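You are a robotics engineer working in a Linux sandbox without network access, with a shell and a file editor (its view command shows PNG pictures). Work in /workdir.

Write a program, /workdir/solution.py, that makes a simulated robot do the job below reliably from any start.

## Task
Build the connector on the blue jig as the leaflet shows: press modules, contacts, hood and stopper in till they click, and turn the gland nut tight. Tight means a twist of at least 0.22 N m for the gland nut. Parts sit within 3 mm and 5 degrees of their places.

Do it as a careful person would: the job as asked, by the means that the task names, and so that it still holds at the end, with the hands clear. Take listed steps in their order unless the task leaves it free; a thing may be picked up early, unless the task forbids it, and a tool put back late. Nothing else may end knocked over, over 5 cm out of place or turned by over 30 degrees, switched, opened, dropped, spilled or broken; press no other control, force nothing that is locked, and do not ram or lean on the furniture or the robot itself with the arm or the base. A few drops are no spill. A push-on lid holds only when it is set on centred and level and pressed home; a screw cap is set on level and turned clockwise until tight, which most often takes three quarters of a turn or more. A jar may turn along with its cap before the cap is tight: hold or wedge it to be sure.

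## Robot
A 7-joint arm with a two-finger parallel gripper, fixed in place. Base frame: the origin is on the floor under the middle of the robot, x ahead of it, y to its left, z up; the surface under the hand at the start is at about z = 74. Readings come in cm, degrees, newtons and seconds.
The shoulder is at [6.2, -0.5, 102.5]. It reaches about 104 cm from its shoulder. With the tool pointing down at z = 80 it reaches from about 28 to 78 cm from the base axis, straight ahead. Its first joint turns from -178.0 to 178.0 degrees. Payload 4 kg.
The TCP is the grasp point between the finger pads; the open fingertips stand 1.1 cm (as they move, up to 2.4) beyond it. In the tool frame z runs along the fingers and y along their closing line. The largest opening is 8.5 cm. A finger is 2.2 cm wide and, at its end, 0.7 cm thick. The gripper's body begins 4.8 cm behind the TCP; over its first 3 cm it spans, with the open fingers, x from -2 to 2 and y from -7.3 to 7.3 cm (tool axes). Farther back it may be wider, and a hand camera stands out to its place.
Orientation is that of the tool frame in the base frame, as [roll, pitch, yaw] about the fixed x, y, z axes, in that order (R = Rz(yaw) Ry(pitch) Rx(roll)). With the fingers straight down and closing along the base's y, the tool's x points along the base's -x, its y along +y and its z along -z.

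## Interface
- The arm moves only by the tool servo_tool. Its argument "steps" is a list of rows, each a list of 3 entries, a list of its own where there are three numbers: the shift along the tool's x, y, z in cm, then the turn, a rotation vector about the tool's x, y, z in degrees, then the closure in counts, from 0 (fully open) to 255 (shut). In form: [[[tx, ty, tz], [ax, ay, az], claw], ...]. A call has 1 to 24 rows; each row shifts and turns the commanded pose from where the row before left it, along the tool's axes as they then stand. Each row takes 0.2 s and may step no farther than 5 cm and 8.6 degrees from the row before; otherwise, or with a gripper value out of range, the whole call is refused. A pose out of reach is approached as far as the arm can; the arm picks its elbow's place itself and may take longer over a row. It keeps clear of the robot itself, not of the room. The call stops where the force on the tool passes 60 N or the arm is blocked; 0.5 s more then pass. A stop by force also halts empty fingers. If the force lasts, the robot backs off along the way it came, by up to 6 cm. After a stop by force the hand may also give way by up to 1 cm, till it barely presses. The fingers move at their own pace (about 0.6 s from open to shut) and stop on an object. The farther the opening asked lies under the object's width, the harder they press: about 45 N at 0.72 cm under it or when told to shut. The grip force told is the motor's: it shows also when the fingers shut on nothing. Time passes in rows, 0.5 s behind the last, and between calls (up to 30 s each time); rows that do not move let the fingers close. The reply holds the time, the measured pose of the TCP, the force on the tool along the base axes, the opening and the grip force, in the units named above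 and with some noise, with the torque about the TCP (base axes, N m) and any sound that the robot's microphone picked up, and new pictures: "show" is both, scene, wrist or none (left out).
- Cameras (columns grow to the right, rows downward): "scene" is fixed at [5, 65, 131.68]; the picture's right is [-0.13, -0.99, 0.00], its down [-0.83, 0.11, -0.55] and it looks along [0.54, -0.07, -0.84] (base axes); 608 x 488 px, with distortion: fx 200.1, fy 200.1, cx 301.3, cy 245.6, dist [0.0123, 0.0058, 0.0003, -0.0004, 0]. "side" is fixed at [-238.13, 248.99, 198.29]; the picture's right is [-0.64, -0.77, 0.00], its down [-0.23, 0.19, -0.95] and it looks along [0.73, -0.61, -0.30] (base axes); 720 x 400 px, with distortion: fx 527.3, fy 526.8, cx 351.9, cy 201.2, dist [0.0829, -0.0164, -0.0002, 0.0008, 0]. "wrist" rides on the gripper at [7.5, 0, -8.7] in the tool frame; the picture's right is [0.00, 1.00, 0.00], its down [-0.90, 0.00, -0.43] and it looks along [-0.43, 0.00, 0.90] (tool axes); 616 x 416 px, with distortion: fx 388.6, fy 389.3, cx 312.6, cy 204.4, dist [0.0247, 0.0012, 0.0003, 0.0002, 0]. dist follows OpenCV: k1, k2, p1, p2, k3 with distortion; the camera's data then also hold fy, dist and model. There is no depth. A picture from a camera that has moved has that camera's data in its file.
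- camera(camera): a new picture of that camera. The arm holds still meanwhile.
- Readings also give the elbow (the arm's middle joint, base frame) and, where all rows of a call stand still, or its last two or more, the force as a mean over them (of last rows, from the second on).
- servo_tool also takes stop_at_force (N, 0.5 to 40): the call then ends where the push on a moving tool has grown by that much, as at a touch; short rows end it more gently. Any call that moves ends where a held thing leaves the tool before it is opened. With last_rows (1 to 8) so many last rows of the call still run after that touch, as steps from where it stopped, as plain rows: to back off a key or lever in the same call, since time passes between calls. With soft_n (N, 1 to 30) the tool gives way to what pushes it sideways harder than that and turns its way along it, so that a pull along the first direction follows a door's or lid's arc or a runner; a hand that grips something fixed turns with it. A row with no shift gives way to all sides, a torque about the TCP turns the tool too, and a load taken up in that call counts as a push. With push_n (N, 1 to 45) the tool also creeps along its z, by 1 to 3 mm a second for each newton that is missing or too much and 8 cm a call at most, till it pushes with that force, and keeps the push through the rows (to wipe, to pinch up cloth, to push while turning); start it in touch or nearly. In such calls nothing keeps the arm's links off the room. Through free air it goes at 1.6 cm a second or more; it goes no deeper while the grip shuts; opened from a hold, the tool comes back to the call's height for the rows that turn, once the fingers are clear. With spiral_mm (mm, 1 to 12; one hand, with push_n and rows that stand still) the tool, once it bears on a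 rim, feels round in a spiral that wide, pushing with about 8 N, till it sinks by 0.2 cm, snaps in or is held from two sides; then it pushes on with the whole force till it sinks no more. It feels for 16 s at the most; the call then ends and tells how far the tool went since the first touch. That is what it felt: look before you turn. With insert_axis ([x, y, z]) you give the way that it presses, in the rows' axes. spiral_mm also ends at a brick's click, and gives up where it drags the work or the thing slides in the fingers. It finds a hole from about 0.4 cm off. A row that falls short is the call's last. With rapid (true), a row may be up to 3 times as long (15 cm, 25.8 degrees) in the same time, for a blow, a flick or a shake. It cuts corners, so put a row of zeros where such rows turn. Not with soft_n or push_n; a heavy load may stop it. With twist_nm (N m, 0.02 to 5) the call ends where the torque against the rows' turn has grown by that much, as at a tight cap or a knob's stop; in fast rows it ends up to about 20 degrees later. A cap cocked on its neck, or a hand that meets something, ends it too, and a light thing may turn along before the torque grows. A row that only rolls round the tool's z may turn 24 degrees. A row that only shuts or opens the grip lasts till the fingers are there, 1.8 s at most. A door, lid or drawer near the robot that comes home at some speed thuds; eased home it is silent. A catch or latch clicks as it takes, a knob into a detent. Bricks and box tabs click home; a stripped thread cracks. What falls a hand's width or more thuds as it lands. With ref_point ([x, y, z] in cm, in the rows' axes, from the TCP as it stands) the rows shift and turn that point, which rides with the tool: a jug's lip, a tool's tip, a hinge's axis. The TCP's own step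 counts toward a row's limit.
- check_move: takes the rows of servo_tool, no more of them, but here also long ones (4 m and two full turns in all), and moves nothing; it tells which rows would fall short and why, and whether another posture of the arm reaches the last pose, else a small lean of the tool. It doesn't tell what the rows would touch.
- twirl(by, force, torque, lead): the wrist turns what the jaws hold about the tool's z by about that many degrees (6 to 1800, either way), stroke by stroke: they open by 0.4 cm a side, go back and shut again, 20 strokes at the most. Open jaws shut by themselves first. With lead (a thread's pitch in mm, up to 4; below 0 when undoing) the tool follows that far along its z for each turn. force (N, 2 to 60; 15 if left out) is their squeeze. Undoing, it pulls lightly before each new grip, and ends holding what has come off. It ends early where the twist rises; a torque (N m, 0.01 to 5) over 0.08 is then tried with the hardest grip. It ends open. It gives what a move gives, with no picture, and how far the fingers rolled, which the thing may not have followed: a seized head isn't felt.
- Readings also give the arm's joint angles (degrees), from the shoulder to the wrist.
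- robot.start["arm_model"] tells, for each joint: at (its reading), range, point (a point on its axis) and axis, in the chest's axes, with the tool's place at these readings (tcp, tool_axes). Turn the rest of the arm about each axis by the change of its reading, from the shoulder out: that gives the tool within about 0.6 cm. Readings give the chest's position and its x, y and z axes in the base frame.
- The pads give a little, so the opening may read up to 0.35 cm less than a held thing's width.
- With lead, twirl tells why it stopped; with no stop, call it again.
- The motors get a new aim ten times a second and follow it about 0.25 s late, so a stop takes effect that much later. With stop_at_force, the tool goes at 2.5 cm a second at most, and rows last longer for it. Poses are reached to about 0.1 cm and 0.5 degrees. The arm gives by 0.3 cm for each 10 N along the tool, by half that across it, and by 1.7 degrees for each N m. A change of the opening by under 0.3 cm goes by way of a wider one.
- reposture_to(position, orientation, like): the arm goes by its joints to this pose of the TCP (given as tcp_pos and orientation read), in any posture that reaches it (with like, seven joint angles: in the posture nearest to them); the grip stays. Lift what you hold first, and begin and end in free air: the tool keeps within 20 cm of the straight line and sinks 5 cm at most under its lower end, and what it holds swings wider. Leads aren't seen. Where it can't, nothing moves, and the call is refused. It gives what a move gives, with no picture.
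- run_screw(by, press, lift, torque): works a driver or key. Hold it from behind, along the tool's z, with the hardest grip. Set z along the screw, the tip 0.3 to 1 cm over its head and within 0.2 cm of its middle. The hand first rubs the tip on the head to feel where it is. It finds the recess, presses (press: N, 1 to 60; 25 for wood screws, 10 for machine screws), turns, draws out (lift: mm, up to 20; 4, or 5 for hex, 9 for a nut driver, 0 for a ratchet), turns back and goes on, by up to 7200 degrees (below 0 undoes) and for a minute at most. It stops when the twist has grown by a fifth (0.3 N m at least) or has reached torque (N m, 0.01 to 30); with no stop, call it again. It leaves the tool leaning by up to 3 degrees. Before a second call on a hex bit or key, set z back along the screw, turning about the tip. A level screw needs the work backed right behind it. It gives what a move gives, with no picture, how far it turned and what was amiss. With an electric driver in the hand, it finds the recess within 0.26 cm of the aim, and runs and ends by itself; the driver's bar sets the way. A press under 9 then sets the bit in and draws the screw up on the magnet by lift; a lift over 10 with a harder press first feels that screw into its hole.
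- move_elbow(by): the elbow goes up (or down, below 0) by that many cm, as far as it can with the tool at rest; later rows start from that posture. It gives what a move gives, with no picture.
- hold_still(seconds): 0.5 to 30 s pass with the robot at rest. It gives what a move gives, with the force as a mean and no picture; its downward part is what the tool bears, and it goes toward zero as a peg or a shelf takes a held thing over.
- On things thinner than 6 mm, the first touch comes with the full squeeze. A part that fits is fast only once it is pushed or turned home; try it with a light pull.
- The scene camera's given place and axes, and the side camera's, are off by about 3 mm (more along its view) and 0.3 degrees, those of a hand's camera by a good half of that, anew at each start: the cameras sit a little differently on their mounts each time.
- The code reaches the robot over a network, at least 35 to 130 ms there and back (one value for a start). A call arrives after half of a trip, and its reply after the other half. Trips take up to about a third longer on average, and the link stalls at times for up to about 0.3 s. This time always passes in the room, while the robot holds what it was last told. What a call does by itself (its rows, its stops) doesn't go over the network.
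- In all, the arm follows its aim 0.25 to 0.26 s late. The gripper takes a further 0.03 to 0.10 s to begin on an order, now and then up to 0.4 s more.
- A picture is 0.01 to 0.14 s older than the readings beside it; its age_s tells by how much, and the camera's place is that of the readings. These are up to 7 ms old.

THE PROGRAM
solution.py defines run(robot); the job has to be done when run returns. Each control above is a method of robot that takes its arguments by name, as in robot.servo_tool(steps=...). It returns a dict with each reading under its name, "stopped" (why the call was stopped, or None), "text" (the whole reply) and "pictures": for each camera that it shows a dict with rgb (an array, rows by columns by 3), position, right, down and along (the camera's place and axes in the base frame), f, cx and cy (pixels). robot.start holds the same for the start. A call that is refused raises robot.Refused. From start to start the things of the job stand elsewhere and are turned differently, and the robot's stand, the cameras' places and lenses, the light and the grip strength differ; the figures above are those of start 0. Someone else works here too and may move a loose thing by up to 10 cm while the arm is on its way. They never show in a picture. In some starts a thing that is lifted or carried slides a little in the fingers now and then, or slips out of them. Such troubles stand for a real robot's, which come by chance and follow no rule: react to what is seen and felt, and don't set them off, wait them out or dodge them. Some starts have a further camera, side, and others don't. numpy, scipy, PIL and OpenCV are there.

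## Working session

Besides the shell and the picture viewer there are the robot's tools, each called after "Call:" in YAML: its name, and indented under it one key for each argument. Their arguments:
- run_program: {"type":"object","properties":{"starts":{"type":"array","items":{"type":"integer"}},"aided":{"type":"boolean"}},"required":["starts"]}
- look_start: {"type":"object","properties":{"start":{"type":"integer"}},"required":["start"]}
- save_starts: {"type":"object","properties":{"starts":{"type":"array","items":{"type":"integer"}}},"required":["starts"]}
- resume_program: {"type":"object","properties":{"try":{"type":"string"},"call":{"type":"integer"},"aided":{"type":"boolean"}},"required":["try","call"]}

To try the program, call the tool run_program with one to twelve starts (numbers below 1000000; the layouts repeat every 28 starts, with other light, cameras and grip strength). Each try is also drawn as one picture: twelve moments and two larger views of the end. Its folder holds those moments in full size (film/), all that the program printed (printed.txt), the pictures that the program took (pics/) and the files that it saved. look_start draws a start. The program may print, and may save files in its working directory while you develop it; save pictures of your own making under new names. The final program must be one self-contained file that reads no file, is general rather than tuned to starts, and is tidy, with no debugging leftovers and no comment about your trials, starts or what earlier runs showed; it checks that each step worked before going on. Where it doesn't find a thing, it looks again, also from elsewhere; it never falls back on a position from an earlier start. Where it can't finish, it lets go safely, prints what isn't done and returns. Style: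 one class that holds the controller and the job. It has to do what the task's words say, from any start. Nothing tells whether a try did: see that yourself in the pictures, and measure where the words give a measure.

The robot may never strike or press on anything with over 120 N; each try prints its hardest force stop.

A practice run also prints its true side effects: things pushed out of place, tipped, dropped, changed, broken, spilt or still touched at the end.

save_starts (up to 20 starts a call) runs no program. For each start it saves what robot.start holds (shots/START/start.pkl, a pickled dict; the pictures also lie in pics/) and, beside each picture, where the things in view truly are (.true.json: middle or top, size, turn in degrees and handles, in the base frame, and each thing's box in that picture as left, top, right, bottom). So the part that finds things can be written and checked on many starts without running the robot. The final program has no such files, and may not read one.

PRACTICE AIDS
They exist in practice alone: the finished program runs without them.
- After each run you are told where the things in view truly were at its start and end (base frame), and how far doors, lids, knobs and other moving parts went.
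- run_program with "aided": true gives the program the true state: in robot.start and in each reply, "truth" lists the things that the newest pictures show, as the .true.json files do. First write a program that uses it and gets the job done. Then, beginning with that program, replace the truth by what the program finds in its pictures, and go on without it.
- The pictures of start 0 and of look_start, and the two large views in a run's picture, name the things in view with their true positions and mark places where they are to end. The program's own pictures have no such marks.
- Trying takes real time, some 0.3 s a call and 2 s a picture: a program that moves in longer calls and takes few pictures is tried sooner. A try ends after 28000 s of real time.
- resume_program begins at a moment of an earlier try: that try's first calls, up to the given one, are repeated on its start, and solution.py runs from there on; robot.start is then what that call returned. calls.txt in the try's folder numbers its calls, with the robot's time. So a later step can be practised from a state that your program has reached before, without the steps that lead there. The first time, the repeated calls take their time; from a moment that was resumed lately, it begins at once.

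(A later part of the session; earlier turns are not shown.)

View /workdir/tmp/a.png

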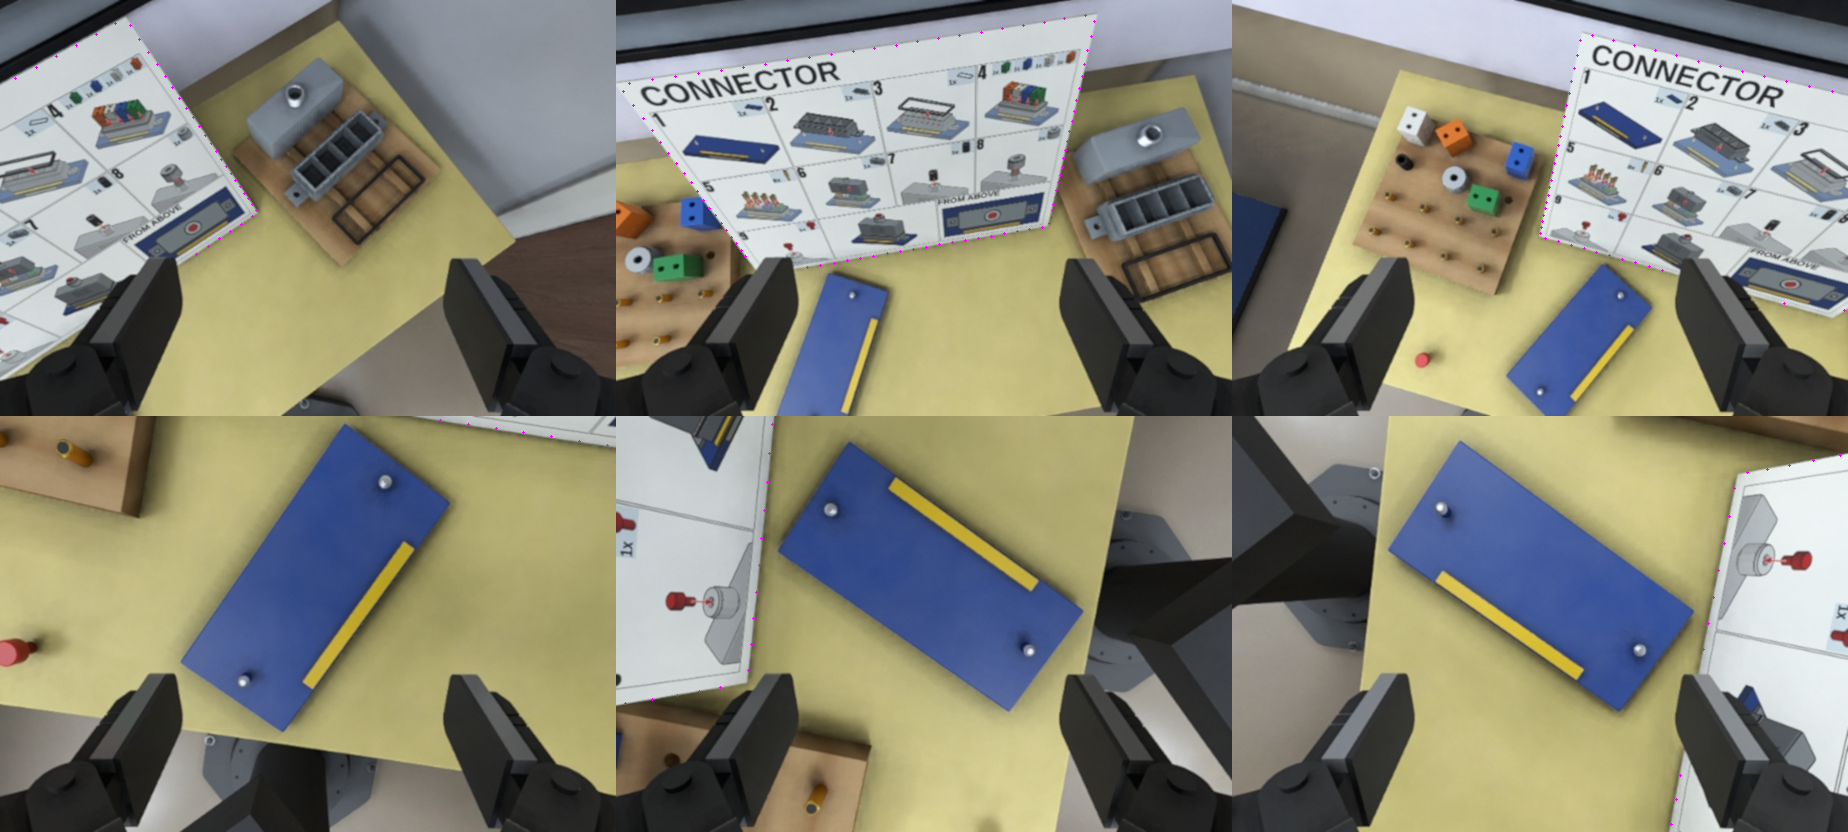

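```bash
cd /workdir && cat build.sh && wc -l src/*.py dev*.py && cat src/p0_head.py
```

```text
#!/bin/bash
# build.sh [dev tail file]
cd /workdir; cat src/p0_head.py src/p1_see.py src/p2_move.py $(ls src/p3_job.py 2>/dev/null) > lib.py; cat lib.py $1 > solution.py
  258 src/p0_head.py
  318 src/p1_see.py
  235 src/p2_move.py
  301 src/p3_job.py
   71 dev.py
   11 dev_a.py
   11 dev_probe.py
   17 dev_survey.py
 1222 total
"""Builds the modular connector on its jig, as the leaflet shows.

All seeing is done with the wrist camera: parts are found by colour and outline and then fitted to the
edges in the pictures. Lengths are in cm, angles in degrees, poses are 4 x 4 matrices in the base frame.
"""
from collections import namedtuple
from itertools import permutations, product
from types import SimpleNamespace

import cv2
import numpy as np
from scipy.spatial.transform import Rotation

# A prism is an upright rounded rectangle: middle x, y, half sizes a, b, corner radius, foot and top.
Prism = namedtuple("Prism", "x y a b r z0 z1")
# An outline is what a prism draws in a picture. side: 1 for a body, -1 for an opening in one.
# dark: 1 where the prism is darker than what is round it, -1 where lighter. bevel: radius of its edges.
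Outline = namedtuple("Outline", "prism side dark bevel", defaults=(1, 0, 0.0))
# A kind of thing: colour, solids, outlines, spots that show the colour, heights over the table at which
# it may stand, the turn after which it looks the same (0: round), and the grid on which it is sought.
Kind = namedtuple("Kind", "colour solids outlines spots levels period step")
# A way to hold a part: its width there, the lowest the fingertips may be on it, and the tool's turns about it.
Hold = namedtuple("Hold", "width low yaws")
# How a part goes in: its holds (the best first), how far over its seat it may first touch, whether it clicks,
# and, for a round one, the tool's turns in which it may be set.
Fitting = namedtuple("Fitting", "holds mouth clicks yaws")


def box(a, b, z0, z1, x=0.0, y=0.0, r=0.0):
    return Prism(x, y, a, b, r, z0, z1)


def disc(r, z0, z1, x=0.0, y=0.0):
    return Prism(x, y, r, r, r, z0, z1)


def grid(xs, ys, z):
    return np.array([(x, y, z) for x in xs for y in ys], float)


def ring(r, z):
    turns = np.arange(8) * np.pi / 4
    return np.c_[r * np.cos(turns), r * np.sin(turns), np.full(8, z)]


def module(colour):
    holes = [Outline(disc(0.32, 4.55, 4.55, y=y), dark=1) for y in (-HOLE_Y, HOLE_Y)]
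    return Kind(colour, [box(1.42, 1.82, 0, 4.6)], [Outline(box(1.42, 1.82, 0, 4.6), bevel=0.04)] + holes,
                grid((-1, 1), (-1.4, -0.5, 0.5, 1.4), 4.6), (BLOCK_TOP, 0), 180, 0.2)


BLOCK_TOP, RAIL_TOP, JIG_TOP = 2.7, 2.2, 1.4
PIN_X, CELL_PITCH, HOLE_Y, CONTACT_PITCH = 8.1, 3.09, 0.9, 5.2
COLOURS = ("orange", "white", "blue", "green")
KINDS = {
    "jig": Kind("blue",
                [box(10, 4.5, 0, 1.4), box(6, 0.47, 1.4, 1.7, y=-3.87),
                 disc(0.4, 1.4, 2.8, -PIN_X), disc(0.4, 1.4, 2.8, PIN_X)],
                [Outline(box(10, 4.5, 0, 1.4), bevel=0.1), Outline(box(6, 0.47, 1.4, 1.7, y=-3.87), dark=-1)],
                np.r_[grid((-9, -5, -2, 2, 5, 9), (3.7,), 1.4), grid((-9, -7.5, 7.5, 9), (-3.7, -2.2, 2.2), 1.4)],
                (0,), 360, 0.4),
    "housing": Kind("grey",
                    [box(6.9, 2.7, 0, 2.4, r=0.6), box(6.48, 2.18, 2.4, 3.8), box(9.3, 1.3, 0, 0.5)],
                    [Outline(box(6.19, 1.86, 3.75, 3.75), dark=1),
                     Outline(box(6.9, 2.7, 0, 2.4, r=0.6), bevel=0.1), Outline(box(9.3, 1.3, 0, 0.5))]
                    + [Outline(disc(0.44, 0.5, 0.5, x)) for x in (-PIN_X, PIN_X)],
                    grid((-6, -3, 0, 3, 6), (-2, 2), 3.8), (RAIL_TOP, 0, 0.7), 180, 0.3),
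    "gasket": Kind("black",
                   [box(7, 0.28, 0, 0.7, y=y) for y in (-2.52, 2.52)]
                   + [box(0.25, 2.8, 0, 0.7, x) for x in (-6.77, 6.77)],
                   [Outline(box(7.03, 2.81, 0, 0.7, r=0.7), dark=1, bevel=0.15),
                    Outline(box(6.53, 2.25, 0, 0.7, r=0.2), side=-1, dark=-1, bevel=0.15)],
                   np.r_[grid((-6, -3, 0, 3, 6), (-2.53, 2.53), 0.6), grid((-6.78, 6.78), (-1, 1), 0.6)],
                   (RAIL_TOP, 0), 180, 0.25),
    "hood": Kind("grey", [box(6.9, 2.65, 0, 6.3, r=0.6), disc(1.25, 6.3, 8.05)],
                 [Outline(box(6.9, 2.65, 0, 6.3, r=0.6), bevel=0.3), Outline(disc(0.89, 8.0, 8.0), dark=1),
                  Outline(disc(1.25, 6.3, 8.05))],
                 grid((-6, -4.5, -3, 3, 4.5, 6), (-2, 0, 2), 6.3), (RAIL_TOP, 0, 0.7), 180, 0.35),
    "contact": Kind("gold", [disc(0.5, 2.2, 4.4), disc(0.27, 0, 2.2)],
                    [Outline(disc(0.5, 2.2, 4.4), bevel=0.08), Outline(disc(0.335, 4.4, 4.4), dark=1),
                     Outline(disc(0.27, 0, 2.2))],
                    ring(0.43, 4.38), (BLOCK_TOP - 2.2,), 0, 0.08),
    "grommet": Kind("black", [disc(0.85, 0, 2.7)], [Outline(disc(0.85, 0, 2.7), dark=1, bevel=0.08)],
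                    ring(0.6, 2.7), (BLOCK_TOP, 0), 0, 0.15),
    "nut": Kind("grey", [disc(1.75, 0, 2.6)],
                [Outline(disc(1.75, 0, 2.6), bevel=0.3), Outline(disc(0.5, 2.58, 2.58), dark=1)],
                ring(1.1, 2.6), (BLOCK_TOP, 0), 0, 0.15),
    "stopper": Kind("red", [disc(0.9, 1.8, 2.6), disc(0.45, 0, 1.8)],
                    [Outline(disc(0.9, 1.8, 2.6), bevel=0.12), Outline(disc(0.45, 0, 1.8))],
                    ring(0.3, 2.6), (0, BLOCK_TOP), 0, 0.15),
    "block": Kind("wood", [box(10.5, 10.5, 0, BLOCK_TOP)], [Outline(box(10.5, 10.5, 0, BLOCK_TOP), bevel=0.1)],
                  grid((-9.5, -5, 0, 5, 9.5), (-9.5, -5, 0, 5, 9.5), BLOCK_TOP), (0,), 90, 0.5),
    "rest": Kind("wood", [box(10.5, 11.8, 0, 1)] + [box(0.6, 11.8, 1, RAIL_TOP, x) for x in (-4, 4)],
                 [Outline(box(10.5, 11.8, 0, 1), bevel=0.05)],
                 grid((-9.8, -5, 0, 5, 9.8), (-11, -4.3, 4.3, 11), 1), (0,), 180, 0.5),
    **{colour: module(colour) for colour in COLOURS},
}
# The leaflet's own frame lies in its sheet, with the origin in the middle of the bottom edge.
SHEET_WIDTH, SHEET_HEIGHT, SHEET_SLOPE = 42.0, 29.7, 60.0
KINDS["leaflet"] = Kind("paper", [box(SHEET_WIDTH / 2, 1.9, -min(1.73 * y + 1.5, 23 - 0.58 * y), 0, y=y)
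                                  for y in np.linspace(1.9, SHEET_HEIGHT - 1.9, 8)],
                        [Outline(box(SHEET_WIDTH / 2, SHEET_HEIGHT / 2, 0, 0, y=SHEET_HEIGHT / 2))],
                        grid(np.linspace(-19.5, 19.5, 8), (0.4, 5, 11, 17, 23, 28.5), 0), (0,), 360, 0.8)

MODULE_SPOTS = ((13.6, 24.2), (14.5, 23.85), (15.5, 23.45), (16.6, 23.0))  # in the leaflet's fourth picture

ENDS, SIDES, ROUND = (0, 180), (90, 270), range(0, 360, 15)
FITTINGS = {
    "housing": Fitting([Hold(4.36, 2.6, ENDS)], 1.4, False, None),
    "gasket": Fitting([Hold(5.62, -0.1, ENDS)], 1.4, False, None),
    "contact": Fitting([Hold(1.0, 2.75, ROUND)], 2.2, True, SIDES),
    "hood": Fitting([Hold(5.3, 3.6, ENDS), Hold(2.5, 6.45, ROUND)], 2.1, True, None),
    "grommet": Fitting([Hold(1.7, 1.8, ROUND)], 1.6, False, ROUND),
    "nut": Fitting([Hold(3.5, 0.7, ROUND)], 2.2, False, ROUND),
    "stopper": Fitting([Hold(1.8, 1.85, ROUND)], 1.8, True, ROUND),
    **{colour: Fitting([Hold(3.64, 3.35, ENDS), Hold(2.84, 3.35, SIDES)], 3.2, True, None) for colour in COLOURS},
}

# Colours as ranges of hue, saturation, and brightness next to the table's.
SHADES = {
    "table": ((42, 75), (0.22, 0.68), (0.4, 9)), "wood": ((14, 40), (0.25, 0.66), (0.3, 9)),
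    "orange": ((8, 32), (0.6, 1), (0.4, 9)), "gold": ((24, 62), (0.45, 1), (0.3, 9)),
    "red": ((-20, 12), (0.5, 1), (0.3, 9)), "green": ((105, 170), (0.3, 1), (0.2, 9)),
    "blue": ((205, 250), (0.33, 1), (0.2, 9)), "grey": ((-999, 999), (0, 0.3), (0.38, 9)),
    "white": ((-999, 999), (0, 0.2), (0.7, 9)), "paper": ((-999, 999), (0, 0.2), (0.6, 9)),
    "black": ((-999, 999), (0, 0.45), (0, 0.45)),
}
ALIKE = {"grey": ("grey", "white"), "white": ("grey", "white")}
TABLE_TINT = np.array([1.0, 0.96, 0.56])


def shift(x=0.0, y=0.0, z=0.0):
    pose = np.eye(4)
    pose[:3, 3] = x, y, z
    return pose


def turn(x=0.0, y=0.0, z=0.0):
    """The pose that turns by a rotation vector."""
    pose = np.eye(4)
    pose[:3, :3] = cv2.Rodrigues(np.radians([x, y, z]))[0]
    return pose


def turn_of(pose):
    return Rotation.from_matrix(pose[:3, :3]).as_rotvec(degrees=True)


def nudge(six):
    return shift(*six[:3]) @ turn(*six[3:])


def carry(pose, points):
    return points @ pose[:3, :3].T + pose[:3, 3]


def heading(vector):
    return np.degrees(np.arctan2(vector[1], vector[0]))


def wrap(angle, period=360):
    return (angle + period / 2) % period - period / 2


def unit(vectors):
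    return vectors / np.maximum(np.linalg.norm(vectors, axis=-1, keepdims=True), 1e-9)


def apart(a, b):
    return np.linalg.norm(a[:3, 3] - b[:3, 3])


def distance(prism, points):
    """Signed distance of points, given in the prism's frame, from its surface."""
    u = np.abs(points[..., 0] - prism.x) - prism.a + prism.r
    v = np.abs(points[..., 1] - prism.y) - prism.b + prism.r
    flat = np.hypot(np.maximum(u, 0), np.maximum(v, 0)) + np.minimum(np.maximum(u, v), 0) - prism.r
    high = np.maximum(prism.z0 - points[..., 2], points[..., 2] - prism.z1)
    return np.hypot(np.maximum(flat, 0), np.maximum(high, 0)) + np.minimum(np.maximum(flat, high), 0)


def corners(prism):
    return np.array(list(product((prism.x - prism.a, prism.x + prism.a), (prism.y - prism.b, prism.y + prism.b),
                                 (prism.z0, prism.z1))))


def border(prism, gap):
    """Points round a prism, about gap apart and at height 0, with their outward normals."""
    a, b, r = prism.a - prism.r, prism.b - prism.r, prism.r
    if a + b < 1e-6:
        turns = np.linspace(0, 2 * np.pi, int(np.clip(9 * r / gap, 12, 28)), endpoint=False)
        normals = np.c_[np.cos(turns), np.sin(turns), 0 * turns]
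        return r * normals + (prism.x, prism.y, 0), normals
    points, normals = [], []
    for sign in (-1, 1):
        for half, across, (i, j) in ((a, prism.b, (0, 1)), (b, prism.a, (1, 0))):
            count = int(np.clip(2 * half / gap, 3, 22))
            side, normal = np.zeros((2, count, 3))
            side[:, i] = ((np.arange(count) + 0.5) * 2 / count - 1) * half
            side[:, j], normal[:, j] = sign * across, sign
            points.append(side)
            normals.append(normal)
    return np.concatenate(points) + (prism.x, prism.y, 0), np.concatenate(normals)


def top(kind):
    return max(prism.z1 for prism in kind.solids)


def joined(kind, part, seat):
    """A kind with a part added at a seat."""
    def moved(prism):
        return prism._replace(x=prism.x + seat[0], y=prism.y + seat[1], z0=prism.z0 + seat[2], z1=prism.z1 + seat[2])
    return kind._replace(solids=kind.solids + [moved(prism) for prism in part.solids],
                         outlines=kind.outlines + [o._replace(prism=moved(o.prism)) for o in part.outlines])


def sort_of(name):
    return name.split()[0]


def fingertip(opening):
    """How far the fingertips stand beyond the TCP."""
    return np.sqrt(5.715 ** 2 - (opening / 2 - 0.6) ** 2) - 3.32


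inverse = np.linalg.inv
DOWN = np.diag([1.0, -1, -1, 1])
CAMERA = shift(7.5, 0, -8.7) @ turn(y=-25.46) @ turn(z=90)
MAST_AZIMUTH = 84.0  # farther left, a raised arm meets the robot's own mast


class Trouble(Exception):
    """A step did not work out."""


class ConnectorBuilder:
    """The controller and the job."""

    def __init__(self, robot):
        self.robot = robot
        self.arm = robot.start["arm_model"]
        self.chest = shift(*robot.start["chest position"])
        self.chest[:3, :3] = np.array(robot.start["chest axes"]).T
        self.shoulder = carry(self.chest, np.array(self.arm["point"][0]))
        self.mount = CAMERA
        self.balance = np.ones(3)
        self.table_z = 74.0
        self.table = None
        self.room = []
        self.things = {}
        self.kinds = dict(KINDS)
        self.to_do = []
        self.held = None
        self.claw = 0
        self.clicked = False
        self.take(robot.start)
```

```bash
cd /workdir && cat src/p1_see.py
```

```text
    # ---------------------------------------------------------------- pictures

    def snap(self):
        """A picture from the wrist, with what is needed to measure in it."""
        picture = self.robot.camera(camera="wrist")["pictures"]["wrist"]
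        return self.view_of(picture)

    def view_of(self, picture):
        view = SimpleNamespace(picture=picture, tool=self.tool, opening=self.reading["grip_width"], shades={},
                               image=cv2.GaussianBlur(picture["rgb"].astype(np.float32), (0, 0), 0.6))
        view.past_fingers = self.free_mask(view, [(view.tool, self.fingers(view.opening, 0.12))])
        view.free = view.past_fingers
        if self.held:
            view.free = view.free & self.free_mask(view, [(view.tool @ self.held.grip, self.held.kind.solids)])
        on_table = self.shade(view, "table", 1.0)
        grey = view.image[..., 0]
        view.level = np.median(grey[on_table]) if on_table.mean() > 0.03 else np.percentile(grey[view.free], 75)
        view.shades = {}
        return view

    @staticmethod
    def fingers(opening, pad=0.0):
        """The fingers and their links as prisms in the tool frame."""
        tip, half = fingertip(opening), opening / 2
        parts = ((1.1, 0, 0.75, 0, 3.8), (0.9, 0.5, 1.35, 0.6, 3.8), (1.4, 0.2, 2.1, 3.2, 4.6),
                 (1.95, 0.1, 3.2, 4.0, 7.5))
        return [box(a + pad, (outer - inner) / 2 + pad, tip - high - pad, tip - low + pad,
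                    y=sign * (half + (outer + inner) / 2))
                for sign in (-1, 1) for a, inner, outer, low, high in parts]

    def eye(self, view):
        return view.tool @ self.mount

    def project(self, view, points, eye=None):
        picture = view.picture
        local = carry(inverse(self.eye(view) if eye is None else eye), points)
        depth = np.maximum(local[..., 2], 0.5)
        x, y = np.clip(local[..., 0] / depth, -3, 3), np.clip(local[..., 1] / depth, -3, 3)
        k1, k2, p1, p2 = picture.get("dist", np.zeros(4))[:4]
        r2 = x * x + y * y
        scale = 1 + (k1 + k2 * np.minimum(r2, 1.5)) * np.minimum(r2, 1.5)
        u = x * scale + 2 * p1 * x * y + p2 * (r2 + 2 * x * x)
        v = y * scale + p1 * (r2 + 2 * y * y) + 2 * p2 * x * y
        return np.stack([picture["f"] * u + picture["cx"], picture.get("fy", picture["f"]) * v + picture["cy"]], -1)

    def free_mask(self, view, bodies):
        """The pixels that these bodies, given as (pose, prisms), leave free."""
        mask = np.ones(view.picture["rgb"].shape[:2], np.uint8)
        for pose, prisms in bodies:
            for prism in prisms:
                rim = border(prism, 0.3)[0] if prism.a == prism.r else corners(prism) * (1, 1, 0)
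                pixels = self.project(view, carry(pose, np.r_[rim + (0, 0, prism.z0), rim + (0, 0, prism.z1)]))
                cv2.fillConvexPoly(mask, cv2.convexHull(np.round(pixels).astype(np.int32)), 0)
        return cv2.erode(mask, np.ones((5, 5)), borderValue=0) > 0

    def shade(self, view, colour, level=None):
        """The pixels of a colour."""
        if colour not in view.shades:
            smooth = cv2.GaussianBlur(view.image, (0, 0), 0.6)
            hue, saturation, value = cv2.split(cv2.cvtColor((smooth * self.balance).astype(np.float32),
                                                            cv2.COLOR_RGB2HSV))
            channels = (np.where(hue > 320, hue - 360, hue), saturation, value / (level or view.level))
            ranges = SHADES[colour][:2] if level else SHADES[colour]
            inside = [(channel >= low) & (channel <= high) for channel, (low, high) in zip(channels, ranges)]
            view.shades[colour] = np.all(inside, axis=0) & view.past_fingers
        return view.shades[colour]

    @staticmethod
    def lookup(image, pixels):
        """The nearest pixels' values; zero outside the picture's margin for masks."""
        columns = np.clip(np.rint(pixels[..., 0]).astype(int), 0, image.shape[1] - 1)
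        rows = np.clip(np.rint(pixels[..., 1]).astype(int), 0, image.shape[0] - 1)
        return image[rows, columns]

    # ---------------------------------------------------------------- fitting

    def bodies(self, without=()):
        return [(thing.pose, thing.kind.solids) for name, thing in self.things.items() if name not in without]

    @staticmethod
    def gap(bodies, points, reach=6.0):
        """The distance of each point from the nearest body, up to reach."""
        least = np.full(points.shape[:-1], reach)
        flat = points.reshape(-1, 3)
        for pose, prisms in bodies:
            local = carry(inverse(pose), flat)
            low, high = local.min(0) - reach, local.max(0) + reach
            for p in prisms:
                if (p.x + p.a > low[0] and p.x - p.a < high[0] and p.y + p.b > low[1] and p.y - p.b < high[1]
                        and p.z1 > low[2] and p.z0 < high[2]):
                    least = np.minimum(least, distance(p, local).reshape(least.shape))
        return least

    def in_sight(self, view, points, bodies, mask):
        rays = unit(self.eye(view)[:3, 3] - points)
        steps = np.r_[0.12, np.arange(0.3, 4, 0.3), np.arange(4, 10, 0.6), 11, 13, 16, 20]
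        steps = steps[steps < np.linalg.norm(self.eye(view)[:3, 3] - points, axis=1).min()]
        hidden = self.gap(bodies, points[:, None] + steps[:, None] * rays[:, None], 0.1).min(1) < -0.04
        return ~hidden & self.lookup(mask, self.project(view, points))

    def contour(self, view, kind, pose):
        """What of a thing's outlines faces the camera: points, tangents, outward normals, dark side."""
        eye = carry(inverse(pose), self.eye(view)[:3, 3])
        up = np.array([0, 0, 1.0])
        rows = []
        for prism, side, dark, bevel in kind.outlines:
            points, normals = border(prism, 0.5)
            normals = normals * side
            near = np.sum((eye - points) * normals, 1) > 0
            low, high = (prism.z0 + bevel / 3, prism.z1 - bevel)
            points = points - bevel * normals + np.where(near, low, high)[:, None] * up
            tangents = np.cross(up, normals)
            outward = unit(np.cross(tangents, eye - points))
            outward *= np.sign(np.sum(outward * normals, 1) + np.where(near, -1, 1) * outward[:, 2]
                               * (prism.z1 > prism.z0))[:, None]
            points = points + bevel * np.where(near[:, None], normals - up / 3, outward)
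            rows.append(np.c_[points, tangents, outward, np.full(len(points), dark * side)])
            toward = (eye - (prism.x, prism.y, 0)) * (1, 1, 0)
            if side > 0 and prism.z1 - prism.z0 > 1 and near.any():
                for sign in (-1, 1):
                    edge = np.zeros(3)
                    for _ in range(3):
                        normal = sign * unit(np.cross(up, toward - edge))
                        edge = np.sign(normal) * (prism.a - prism.r, prism.b - prism.r, 0) + prism.r * normal
                    for z in np.arange(prism.z0 + 0.3, prism.z1 - 0.2 - bevel, 0.4):
                        rows.append(np.r_[edge + (prism.x, prism.y, z), up, normal, dark][None])
        rows = np.concatenate(rows)
        return carry(pose, rows[:, :3]), rows[:, 3:6] @ pose[:3, :3].T, rows[:, 6:9] @ pose[:3, :3].T, rows[:, 9]

    def edges(self, view, parts, others, span, mask):
        """Seeks the edges of parts, given as (kind, pose), within span pixels of where they are expected."""
        points, tangents, outward, dark = map(np.concatenate, zip(*(self.contour(view, *part) for part in parts)))
        bodies = others + [(pose, kind.solids) for kind, pose in parts]
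        seen = (self.in_sight(view, points + 0.06 * outward, bodies, mask)
                & self.in_sight(view, points - 0.1 * outward, others, mask))
        share = seen.mean()
        if not seen.any():
            return None
        points, tangents, outward, dark = points[seen], tangents[seen], outward[seen], dark[seen]
        pixels = self.project(view, points)
        along = unit(self.project(view, points + 0.01 * tangents) - pixels)
        across = along[:, ::-1] * (1, -1)
        across *= np.sign(np.sum(across * (self.project(view, points + 0.01 * outward) - pixels), 1))[:, None]
        offsets = np.arange(-span - 1, span + 1.01, 0.25)
        profile = 0
        for slide in (-1, 0, 1):
            at = ((pixels + slide * along)[:, None] + offsets[:, None] * across[:, None]).astype(np.float32)
            profile = profile + cv2.remap(view.image, at[..., 0], at[..., 1], cv2.INTER_LINEAR,
                                          borderMode=cv2.BORDER_REPLICATE) / 3
        change = (profile[:, 6:] - profile[:, :-6]) * 180 / view.level
        offsets = offsets[3:-3]
        strength = np.where(dark[:, None] == 0, np.linalg.norm(change, axis=2), dark[:, None] * change.sum(2) / 1.73)
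        left, middle, right = strength[:, :-2], strength[:, 1:-1], strength[:, 2:]
        peaks = np.where((middle >= left) & (middle >= right) & (middle > 5), middle, 0)
        best = np.argmax(np.sqrt(peaks) * np.exp(-0.5 * (offsets[1:-1] / span) ** 2), 1)
        pick = np.arange(len(best)), best
        bend = np.minimum(left[pick] - 2 * middle[pick] + right[pick], -1e-6)
        offset = offsets[1:-1][best] + 0.25 * np.clip((left[pick] - right[pick]) / (2 * bend), -1, 1)
        return SimpleNamespace(view=view, points=points, across=across, found=pixels + offset[:, None] * across,
                               weight=np.minimum(peaks[pick] / 20, 1), offset=offset, share=share)

    def fit(self, views, parts, spread, others, spans=(8, 5, 3, 2), in_hand=False, mount_spread=None, frame=None):
        """Moves parts, given as (kind, pose), as one body onto the edges in the views.

        spread: how far the body may be off in each of the six directions of frame (by default the first
        part's pose). With mount_spread, the camera's place on the hand is corrected too.
        Returns the motion, the share of the visible outline that matches, and the share that is visible.
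        """
        frame = parts[0][1] if frame is None else frame
        spread = np.r_[spread, np.zeros(6) if mount_spread is None else mount_spread]
        free = np.nonzero(spread)[0]
        state, mount = np.zeros(12), self.mount

        def motion(values):
            return frame @ nudge(values[:6]) @ inverse(frame)

        def misses(values, back):
            return np.concatenate([np.sum(e.across * (self.project(
                e.view, carry(motion(values) @ back, e.points), e.view.tool @ mount @ nudge(values[6:])) - e.found), 1)
                for e in found])

        for span in (*spans, None):
            moved = [(kind, motion(state) @ pose) for kind, pose in parts]
            found = [self.edges(view, moved, others, span or 2.5, view.past_fingers if in_hand else view.free)
                     for view in views]
            found = [e for e in found if e]
            if not found:
                return SimpleNamespace(motion=np.eye(4), match=0.0, share=0.0, change=state[:6])
            weight = np.concatenate([e.weight for e in found])
            back = inverse(motion(state))
            for _ in range(4 if span and len(free) else 0):
                miss = misses(state, back)
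                slopes = np.stack([misses(state + 0.01 * np.eye(12)[i], back) - miss for i in free], 1) * 100
                trust = weight / (1 + (miss / max(0.5, span / 4)) ** 2)
                prior = 1 / spread[free] ** 2
                state[free] -= np.linalg.solve(slopes.T @ (trust[:, None] * slopes) + np.diag(prior),
                                               slopes.T @ (trust * miss) + prior * state[free])
            self.mount = mount @ nudge(state[6:])
        close = np.concatenate([np.abs(e.offset) < max(1.0, 0.05 * self.scale(e.view, frame)) for e in found])
        return SimpleNamespace(motion=motion(state), match=np.mean(close * np.minimum(2 * weight, 1)),
                               share=max(e.share for e in found), change=state[:6])

    def scale(self, view, pose):
        """Pixels per cm at a pose."""
        return view.picture["f"] / apart(self.eye(view), pose)

    def colour_share(self, views, kind, pose, others):
        """The share of a thing's visible spots that have its colour."""
        spots = carry(pose, kind.spots)
        hits = [self.lookup(self.shade(view, kind.colour), self.project(view, spots))
                [self.in_sight(view, spots, others, view.free)] for view in views]
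        hits = np.concatenate(hits)
        return hits.mean() if len(hits) else 0.0

    # ---------------------------------------------------------------- finding

    def flattened(self, views, masks, kind, points):
        """Maps over a level grid of points: in how many views each is in sight, has the kind's colour,
        and lies on an edge, the last for four directions."""
        maps = np.zeros((6, *points.shape[:2]), np.float32)
        for view, mask in zip(views, masks):
            pixels = self.project(view, points).astype(np.float32)
            seen = cv2.remap(np.uint8(mask), pixels, None, cv2.INTER_NEAREST)
            if seen.any():
                flat = cv2.remap(view.image, pixels, None, cv2.INTER_LINEAR) / np.float32(0.25 * view.level)
                maps[0] += seen
                maps[1] += seen * cv2.remap(np.uint8(self.shade(view, kind.colour)), pixels, None, cv2.INTER_NEAREST)
                for k, way in enumerate(np.array([(1, 0), (1, 1), (0, 1), (-1, 1)])):
                    change = np.roll(flat, way, (0, 1)) - np.roll(flat, -way, (0, 1))
                    maps[2 + k] += seen * np.minimum(np.sqrt(np.einsum("ijk,ijk->ij", change, change)), 1)
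        return maps

    def guesses(self, views, masks, kind, turns, low, high, count):
        """The best few poses for a kind, by its colour and top outlines, between two corners on the table."""
        rims = [(*border(o.prism, 1.5), o.prism.z1) for o in kind.outlines[:5]
                if o.prism.z1 >= kind.spots[0, 2] - 1.5]
        rim = np.concatenate([points + (0, 0, z) for points, _, z in rims])
        normals = np.concatenate([normals for _, normals, _ in rims])
        margin = int(np.linalg.norm(np.r_[rim, kind.spots][:, :2], axis=1).max() / kind.step) + 2
        rows, columns = np.maximum((high - low)[:2] // kind.step, 1).astype(int)
        cells = np.mgrid[-margin:rows + margin, -margin:columns + margin, 0:1][..., 0].transpose(1, 2, 0)
        layers = {}

        def share(points, channels):
            hits, tries = np.zeros((2, rows, columns), np.float32)
            for (i, j), z, channel in zip(np.rint(points[:, :2] / kind.step).astype(int) + margin,
                                          points[:, 2].round(1), channels):
                if z not in layers:
                    layers[z] = self.flattened(views, masks, kind, carry(self.table, low + cells * kind.step + (0, 0, z)))
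                tries += layers[z][0, i:i + rows, j:j + columns]
                hits += layers[z][channel, i:i + rows, j:j + columns]
            return hits / np.maximum(tries + 0.15 * len(points), 0.8 * len(points))

        score, which = np.zeros((rows, columns), np.float32), np.zeros((rows, columns), int)
        for index, pose in enumerate(turns):
            ways = np.rint(heading(pose[:3, :3] @ normals.T) / 45).astype(int) % 4
            new = share(carry(pose, kind.spots), [1] * len(kind.spots)) * share(carry(pose, rim), 2 + ways)
            which[new > score] = index
            score = np.maximum(score, new)
        best = []
        while len(best) < count and score.max() > 0.08:
            i, j = np.unravel_index(score.argmax(), score.shape)
            best.append((score[i, j], self.table @ shift(*low + np.array([i, j, 0]) * kind.step) @ turns[which[i, j]]))
            score[max(i - 5, 0):i + 6, max(j - 5, 0):j + 6] = 0
        return best

    def floor_at(self, pose, name):
        """The height of what a thing would stand on there."""
        for support in {"block", "rest"} & set(self.things) - {name}:
            thing = self.things[support]
            if distance(thing.kind.solids[0]._replace(z1=99), carry(inverse(thing.pose), pose[:3, 3] + (0, 0, 1))) < 0:
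                return top(thing.kind)
        return 0.0

    def find(self, views, name, around=None, radius=120.0):
        """Seeks a thing in views, all over the table or round a point, and notes it down if it is there."""
        kind = self.kinds[sort_of(name)]
        middle = np.zeros(2) if around is None else carry(inverse(self.table), around)[:2]
        low = np.maximum(middle - radius, -self.table_size / 2)
        high = np.minimum(middle + radius, self.table_size / 2)
        size = np.linalg.norm(kind.spots[:, :2], axis=1).max()
        turns = [turn(z=yaw) for yaw in np.arange(0, kind.period or 1, np.degrees(1.5 * kind.step / size))]
        if name == "leaflet":
            turns = [turn(z=yaw) @ turn(x=SHEET_SLOPE) for yaw in range(-120, -59, 2)]
        others = self.bodies([name])
        rivals = [(thing.pose, thing.kind.solids) for other, thing in self.things.items() if other != name
                  and (other == "leaflet" or kind.colour == "wood"
                       or thing.kind.colour in ALIKE.get(kind.colour, (kind.colour,)))]
        masks = [view.free & self.free_mask(view, rivals) for view in views]
        guesses = [(rough * (1 if abs(self.floor_at(pose, name) - level) < 0.8 else 0.8), pose) for level in kind.levels
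                   for rough, pose in self.guesses(views, masks, kind, turns, np.r_[low, level], np.r_[high, level], 3)]
        guesses.sort(key=lambda guess: -guess[0])
        best, best_score = None, 0.0
        for rough, pose in guesses[:4]:
            if rough < 0.6 * guesses[0][0] and best_score > 0.5:
                break
            near = [view for view in views if self.lookup(view.free, self.project(view, carry(pose, kind.spots))).mean() > 0.3]
            pose, match = self.refine(near, name, pose, others)
            score = match * self.colour_share(near, kind, pose, others) if near else 0
            if score * rough ** 0.5 > best_score * (best[1] ** 0.5 if best else 1):
                best, best_score = (pose, rough), score
        if best_score < 0.4:
            return False
        self.things[name] = SimpleNamespace(kind=kind, pose=best[0], score=best_score, rough=best[1])
        return True

    def refine(self, views, name, pose, others):
        """Fits a thing that stands level; housing and hood may also lean on something."""
        kind = self.kinds[sort_of(name)]
        level = shift(*pose[:3, 3]) @ turn(z=heading(pose[:3, 0]))
        spread = (1, 1, 0.3 if name == "leaflet" else 0, 0, 0, 10 if kind.period else 0)
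        result = self.fit(views, [(kind, pose)], spread, others, frame=level)
        if name in ("housing", "hood") and len(views) > 1:
            leaning = self.fit(views, [(kind, pose)], (1, 1, 1, 8, 8, 10), others, (10, 8, 6, 4, 3, 2))
            if leaning.match > result.match + 0.04:
                result = leaning
        return result.motion @ pose, result.match
```

```bash
cd /workdir && cat src/p2_move.py
```

```text
    # ---------------------------------------------------------------- the arm

    def take(self, reply):
        """Notes down a reply's readings."""
        self.reading = reply
        self.tool = shift(*reply["tcp_pos"])
        self.tool[:3, :3] = Rotation.from_euler("xyz", reply["orientation"], degrees=True).as_matrix()
        self.clicked |= any(word in str(reply.get("heard")) for word in ("snap", "click"))
        return reply

    def forward(self, joints):
        """The tool's pose at these joint angles, with a point on each joint's axis and the axes."""
        pose, points, axes = self.chest, [], []
        for angle, at, point, axis in zip(joints, self.arm["at"], self.arm["point"], self.arm["axis"]):
            point, axis = np.array(point), np.array(axis)
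            points.append(carry(pose, point))
            axes.append(pose[:3, :3] @ axis)
            link = turn(*axis * (angle - at))
            link[:3, 3] = point - link[:3, :3] @ point
            pose = pose @ link
        tool = shift(*self.arm["tcp"])
        tool[:3, :3] = np.array(self.arm["tool_axes"]).T
        return pose @ tool, np.array(points), np.array(axes)

    def azimuth(self, point):
        return heading(point - self.shoulder)

    def solve(self, pose, strict=True):
        """Joint angles with the elbow up for a pose; None where it is too near the arm's limits."""
        _, points, _ = self.forward(self.arm["at"])
        wrist = carry(pose, np.array([0, 0, -np.linalg.norm(points[5] - carry(self.chest, np.array(self.arm["tcp"])))]))
        stretch = np.linalg.norm(points[3] - points[1]) + np.linalg.norm(points[5] - points[3])
        span = np.linalg.norm(wrist - points[1])
        if strict and (span > stretch - 1.0 or np.linalg.norm((wrist - self.shoulder)[:2]) < 17):
            return None
        swing = self.azimuth(wrist)
        joints = np.array([swing, 25, 0, 85, 0, 60, wrap(heading(pose[:3, 1]) + 90 - swing)])
        moving = [0, 1, 3, 4, 5, 6]
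        for _ in range(40):
            tool, points, axes = self.forward(joints)
            error = np.r_[pose[:3, 3] - tool[:3, 3], 30 * cv2.Rodrigues((pose @ inverse(tool))[:3, :3])[0].ravel()]
            if np.linalg.norm(error) < 0.05:
                break
            slopes = np.r_[np.cross(axes, tool[:3, 3] - points).T, 30 * axes.T][:, moving]
            step = np.degrees(np.linalg.solve(slopes.T @ slopes + np.eye(6), slopes.T @ error))
            joints[moving] += step * min(1, 25 / np.abs(step).max())
        joints[6] = wrap(joints[6])
        low, high = np.array(self.arm["range"]).T
        fits = np.all((joints > low + 6) & (joints < high - 6)) and abs(joints[6]) < 155 and joints[5] > 15
        return joints if not strict or (fits and np.linalg.norm(error) < 0.2) else None

    def send(self, poses, **options):
        """Runs the tool through poses, one row each. Returns why it stopped, if it did."""
        rows, last = [], self.tool
        for pose in poses:
            step = inverse(last) @ pose
            rows.append([step[:3, 3].round(4).tolist(), turn_of(step).round(4).tolist(), self.claw])
            last = pose
        for first in range(0, len(rows), 24):
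            if self.take(self.robot.servo_tool(steps=rows[first:first + 24], **options))["stopped"]:
                break
        return self.reading["stopped"]

    def line(self, goal, pace=2.0, **options):
        """A straight move of pace cm a row."""
        start = self.tool
        spin = turn_of(inverse(start) @ goal)
        count = int(max(apart(start, goal) / pace, np.linalg.norm(spin) / 7)) + 1
        way = goal[:3, 3] - start[:3, 3]
        return self.send([shift(*way * t) @ start @ turn(*spin * t) for t in np.arange(1, count + 1) / count], **options)

    def sink(self, goal, heights, point=(0, 0, 2)):
        """Comes down toward a pose by way of these heights over it, with each step making up for the last one's miss."""
        for height in heights:
            if self.line(shift(z=height) @ goal, 1.0):
                raise Trouble("stopped on the way down: " + self.reading["stopped"])
        for _ in range(3):
            miss = (carry(goal, np.array(point)) - carry(self.tool, np.array(point))) * (1, 1, 0)
            if np.linalg.norm(miss) < 0.04:
                break
            self.line(shift(*miss) @ self.tool)

    def lower(self, depth, force, pace):
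        """Straight down till the push has grown to a force. Returns whether it did."""
        count = int(depth / pace) + 1
        return bool(self.send([shift(z=-depth * (k + 1) / count) @ self.tool for k in range(count)], stop_at_force=force))

    def lift(self, height):
        if self.line(shift(z=height) @ self.tool, 1.2):
            raise Trouble("stopped on the way up: " + self.reading["stopped"])

    def open_to(self, opening, move=True):
        self.claw = int(round(np.interp(opening, (0, 1.0, 1.8, 3.55, 5.21, 6.85, 8.5), (255, 225, 200, 150, 100, 50, 0))))
        if move:
            self.send([self.tool])

    # ---------------------------------------------------------------- keeping clear

    def hand_points(self, opening, load=None):
        """Balls (x, y, z, radius) in the tool frame that stand for the hand and the part it carries."""
        tip, half = fingertip(opening), opening / 2
        balls = []
        for sign in (-1, 1):
            for back, across, out, radius in ((0.25, 0.85, 0.25, 0.25), (0.25, 0.85, 0.5, 0.25),
                                              *((h, 0.75, 0.35, 0.35) for h in (0.9, 1.6, 2.3, 3.0)),
                                              *((h, 0.5, 0.85, 0.45) for h in (1.1, 1.8, 2.5, 3.2)),
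                                              (3.9, 0.8, 1.4, 0.6), (4.5, 1.35, 0.7, 0.6), (5.1, 0.8, 2.55, 0.65),
                                              (5.6, 1.35, 0.6, 0.6), (6.3, 0.8, 2.5, 0.65), (7.5, 0.8, 2.4, 0.8)):
                balls += [(x, sign * (half + out), tip - back, radius) for x in (-across, 0, across)]
        balls += [(x, y, -6.3, 1.3) for x in (-0.8, 0.8) for y in (-2.5, 0, 2.5)]
        balls += [(0, y, -8.5, 2.0) for y in (-4.6, 4.6)]
        balls += [(0, 0, z, 4.3) for z in (-10.5, -13, -16, -20, -24, -28)] + [(0, 0, -31, 5.5)]
        balls += [(8.0, y, -9.9, 2.8) for y in (-1.2, 1.2)] + [(5, 0, -12, 2.2)]
        balls += [(5.6, y, -16.5, 2.6) for y in (-3, 0, 3)]
        if load:
            skin = [border(prism, 1.0)[0] + (0, 0, z) for prism in load.kind.solids[:4] for z in (prism.z0, prism.z1)]
            balls += [(*point, 0) for point in carry(load.grip, np.concatenate(skin))]
        return np.array(balls)

    def clearance(self, poses, opening, without=(), load=None):
        """The least gap between the hand at these poses and anything known."""
        balls = self.hand_points(opening, load)
        points = np.array([carry(pose, balls[:, :3]) for pose in poses])
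        return np.min(self.gap(self.room + self.bodies(without), points, 10.0) - balls[:, 3])

    def joint_path(self, start, goal):
        """Poses along the joints' straight way between two poses, easing in and out."""
        first, last = self.solve(start, strict=False), self.solve(goal, strict=False)
        dense = [self.forward(first + (last - first) * t)[0] for t in np.linspace(0, 1, 13)]
        rows = max(max(apart(a, b) / 4.2, np.linalg.norm(turn_of(inverse(a) @ b)) / 7.5)
                   for a, b in zip(dense, dense[1:])) * 12
        pace = np.ones(int(rows) + 3)
        pace[[0, -1]] = 0.4
        return [self.forward(first + (last - first) * t)[0] for t in (np.cumsum(pace) / pace.sum())[:-1]] + [goal]

    def height(self, pose):
        """How far the lowest point of the hand and its load is over the table."""
        balls = self.hand_points(self.reading["grip_width"], self.held)
        return np.min(carry(pose, balls[:, :3])[:, 2] - balls[:, 3]) - self.table_z

    def raised(self, pose, height, pull, least=0.0):
        """The pose lifted to a height over the table and drawn in by pull, or by what the arm's reach asks."""
        outward = unit((pose[:3, 3] - self.shoulder) * (1, 1, 0))
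        lifted = shift(z=max(least, height - self.height(pose))) @ pose
        for way in sorted(range(-30, 16, 2), key=lambda way: abs(way + pull)):
            if self.solve(shift(*outward * way) @ lifted) is not None:
                return shift(*outward * way) @ lifted
        return pose

    def travel(self, goal):
        """Goes to a pose in free air by a way that keeps clear of everything known."""
        opening = self.reading["grip_width"] if self.held else max(self.reading["grip_width"], 8.5 - self.claw / 31)
        ends = self.clearance([self.tool, goal], opening, load=self.held)
        near = np.linalg.norm((goal - self.tool)[:2, 3]) < 13
        best = None
        for height, pull in ((0, 0), (12, 0), (18, 0), (12, 10), (18, 10), (18, 20), (30, 6), (30, 20))[0 if near else 1:]:
            stops = [self.tool, goal]
            if height:
                stops[1:1] = [self.raised(stop, height, pull) for stop in stops]
            legs = [self.joint_path(a, b) for a, b in zip(stops, stops[1:]) if np.abs(a - b).max() > 1e-3]
            if not legs:
                return
            poses = [pose for leg in legs for pose in leg]
            middle = [pose for pose in poses if min(apart(pose, stops[0]), apart(pose, goal)) > 7]
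            spare = self.clearance(poses, opening, load=self.held) - min(ends - 0.2, 1.5)
            if middle:
                spare = min(spare, self.clearance(middle, opening, load=self.held) - 3.0)
            if best is None or spare > best[0]:
                best = spare, poses
            if spare >= 0:
                break
        if best[0] < -1.5:
            raise Trouble("no clear way")
        if self.send(best[1]):
            raise Trouble("stopped on the way: " + self.reading["stopped"])
        if apart(self.tool, goal) > 0.6:
            self.line(goal)
        ideal = self.forward(self.solve(self.tool, strict=False))[1][3]
        if np.linalg.norm(ideal - self.reading["elbow"]) > 12:
            self.take(self.robot.move_elbow(by=float(ideal[2] - self.reading["elbow"][2] + 0.5)))

    # ---------------------------------------------------------------- taking stock

    def overlook(self, azimuth):
        """A picture from high up, to which the arm goes by its joints."""
        pose = shift(*self.shoulder[:2], self.table_z + 45) @ turn(z=azimuth) @ shift(x=47) @ turn(y=-38) @ DOWN
        angles = Rotation.from_matrix(pose[:3, :3]).as_euler("xyz", degrees=True)
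        try:
            self.take(self.robot.reposture_to(position=pose[:3, 3].tolist(), orientation=angles.tolist(),
                                              like=self.solve(pose, strict=False).tolist()))
        except self.robot.Refused:
            self.travel(pose)
        return self.snap()

    def table_points(self, view):
        """Points at the table's height that show its colour."""
        line = np.arange(-100, 100, 0.5)
        points = np.stack(np.meshgrid(line, line, [self.table_z]), -1).reshape(-1, 3) + (*self.shoulder[:2], 0)
        mask = cv2.morphologyEx(np.uint8(self.shade(view, "table")), cv2.MORPH_OPEN, np.ones((7, 7))) > 0
        return points[self.lookup(mask & view.free, self.project(view, points))]

    def sweep(self):
        """Sweeps the camera along the table from high up; notes the table and the walls behind and beside it."""
        start = min(self.azimuth(self.tool[:3, 3]), MAST_AZIMUTH)
        self.line(shift(z=max(0, self.table_z + 36 - self.tool[2, 3])) @ self.tool, 3)
        views = [self.overlook(start)]
        points = self.table_points(views[0])
        if len(points) < 200:
            raise Trouble("no table under the hand")
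        for way, limit in ((1, MAST_AZIMUTH), (-1, -120)):
            azimuth = start
            while way * (limit - azimuth) > 6:
                beyond = way * wrap(heading((points - self.shoulder).T) - azimuth)
                if np.sum(beyond > 19) < 20:
                    break
                azimuth += way * min(25, abs(limit - azimuth))
                views.append(self.overlook(azimuth))
                points = np.r_[points, self.table_points(views[-1])]
        self.note_table(views, points)
        return views

    def note_table(self, views, points):
        tint = np.median(np.concatenate([view.image[self.shade(view, "table")] for view in views]), axis=0)
        self.balance = TABLE_TINT * tint[0] / tint
        for view in views:
            view.shades = {}
        middle, size, angle = cv2.minAreaRect(points[:, :2].astype(np.float32))
        angle += 90 * (size[0] > size[1])
        away = self.azimuth(np.r_[middle, 0])
        self.table = shift(*middle, self.table_z) @ turn(z=away + wrap(angle - away, 180))
        self.table_size = np.sort(size)
        depth, half = self.table_size / 2
        self.room = [(self.table, [box(depth, half, -5, 0), box(10, 150, -70, 31, depth + 10.5),
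                                   box(10, 150, -70, 200, depth + 21), box(150, 10, -70, 200, y=-half - 18.5)])]
```

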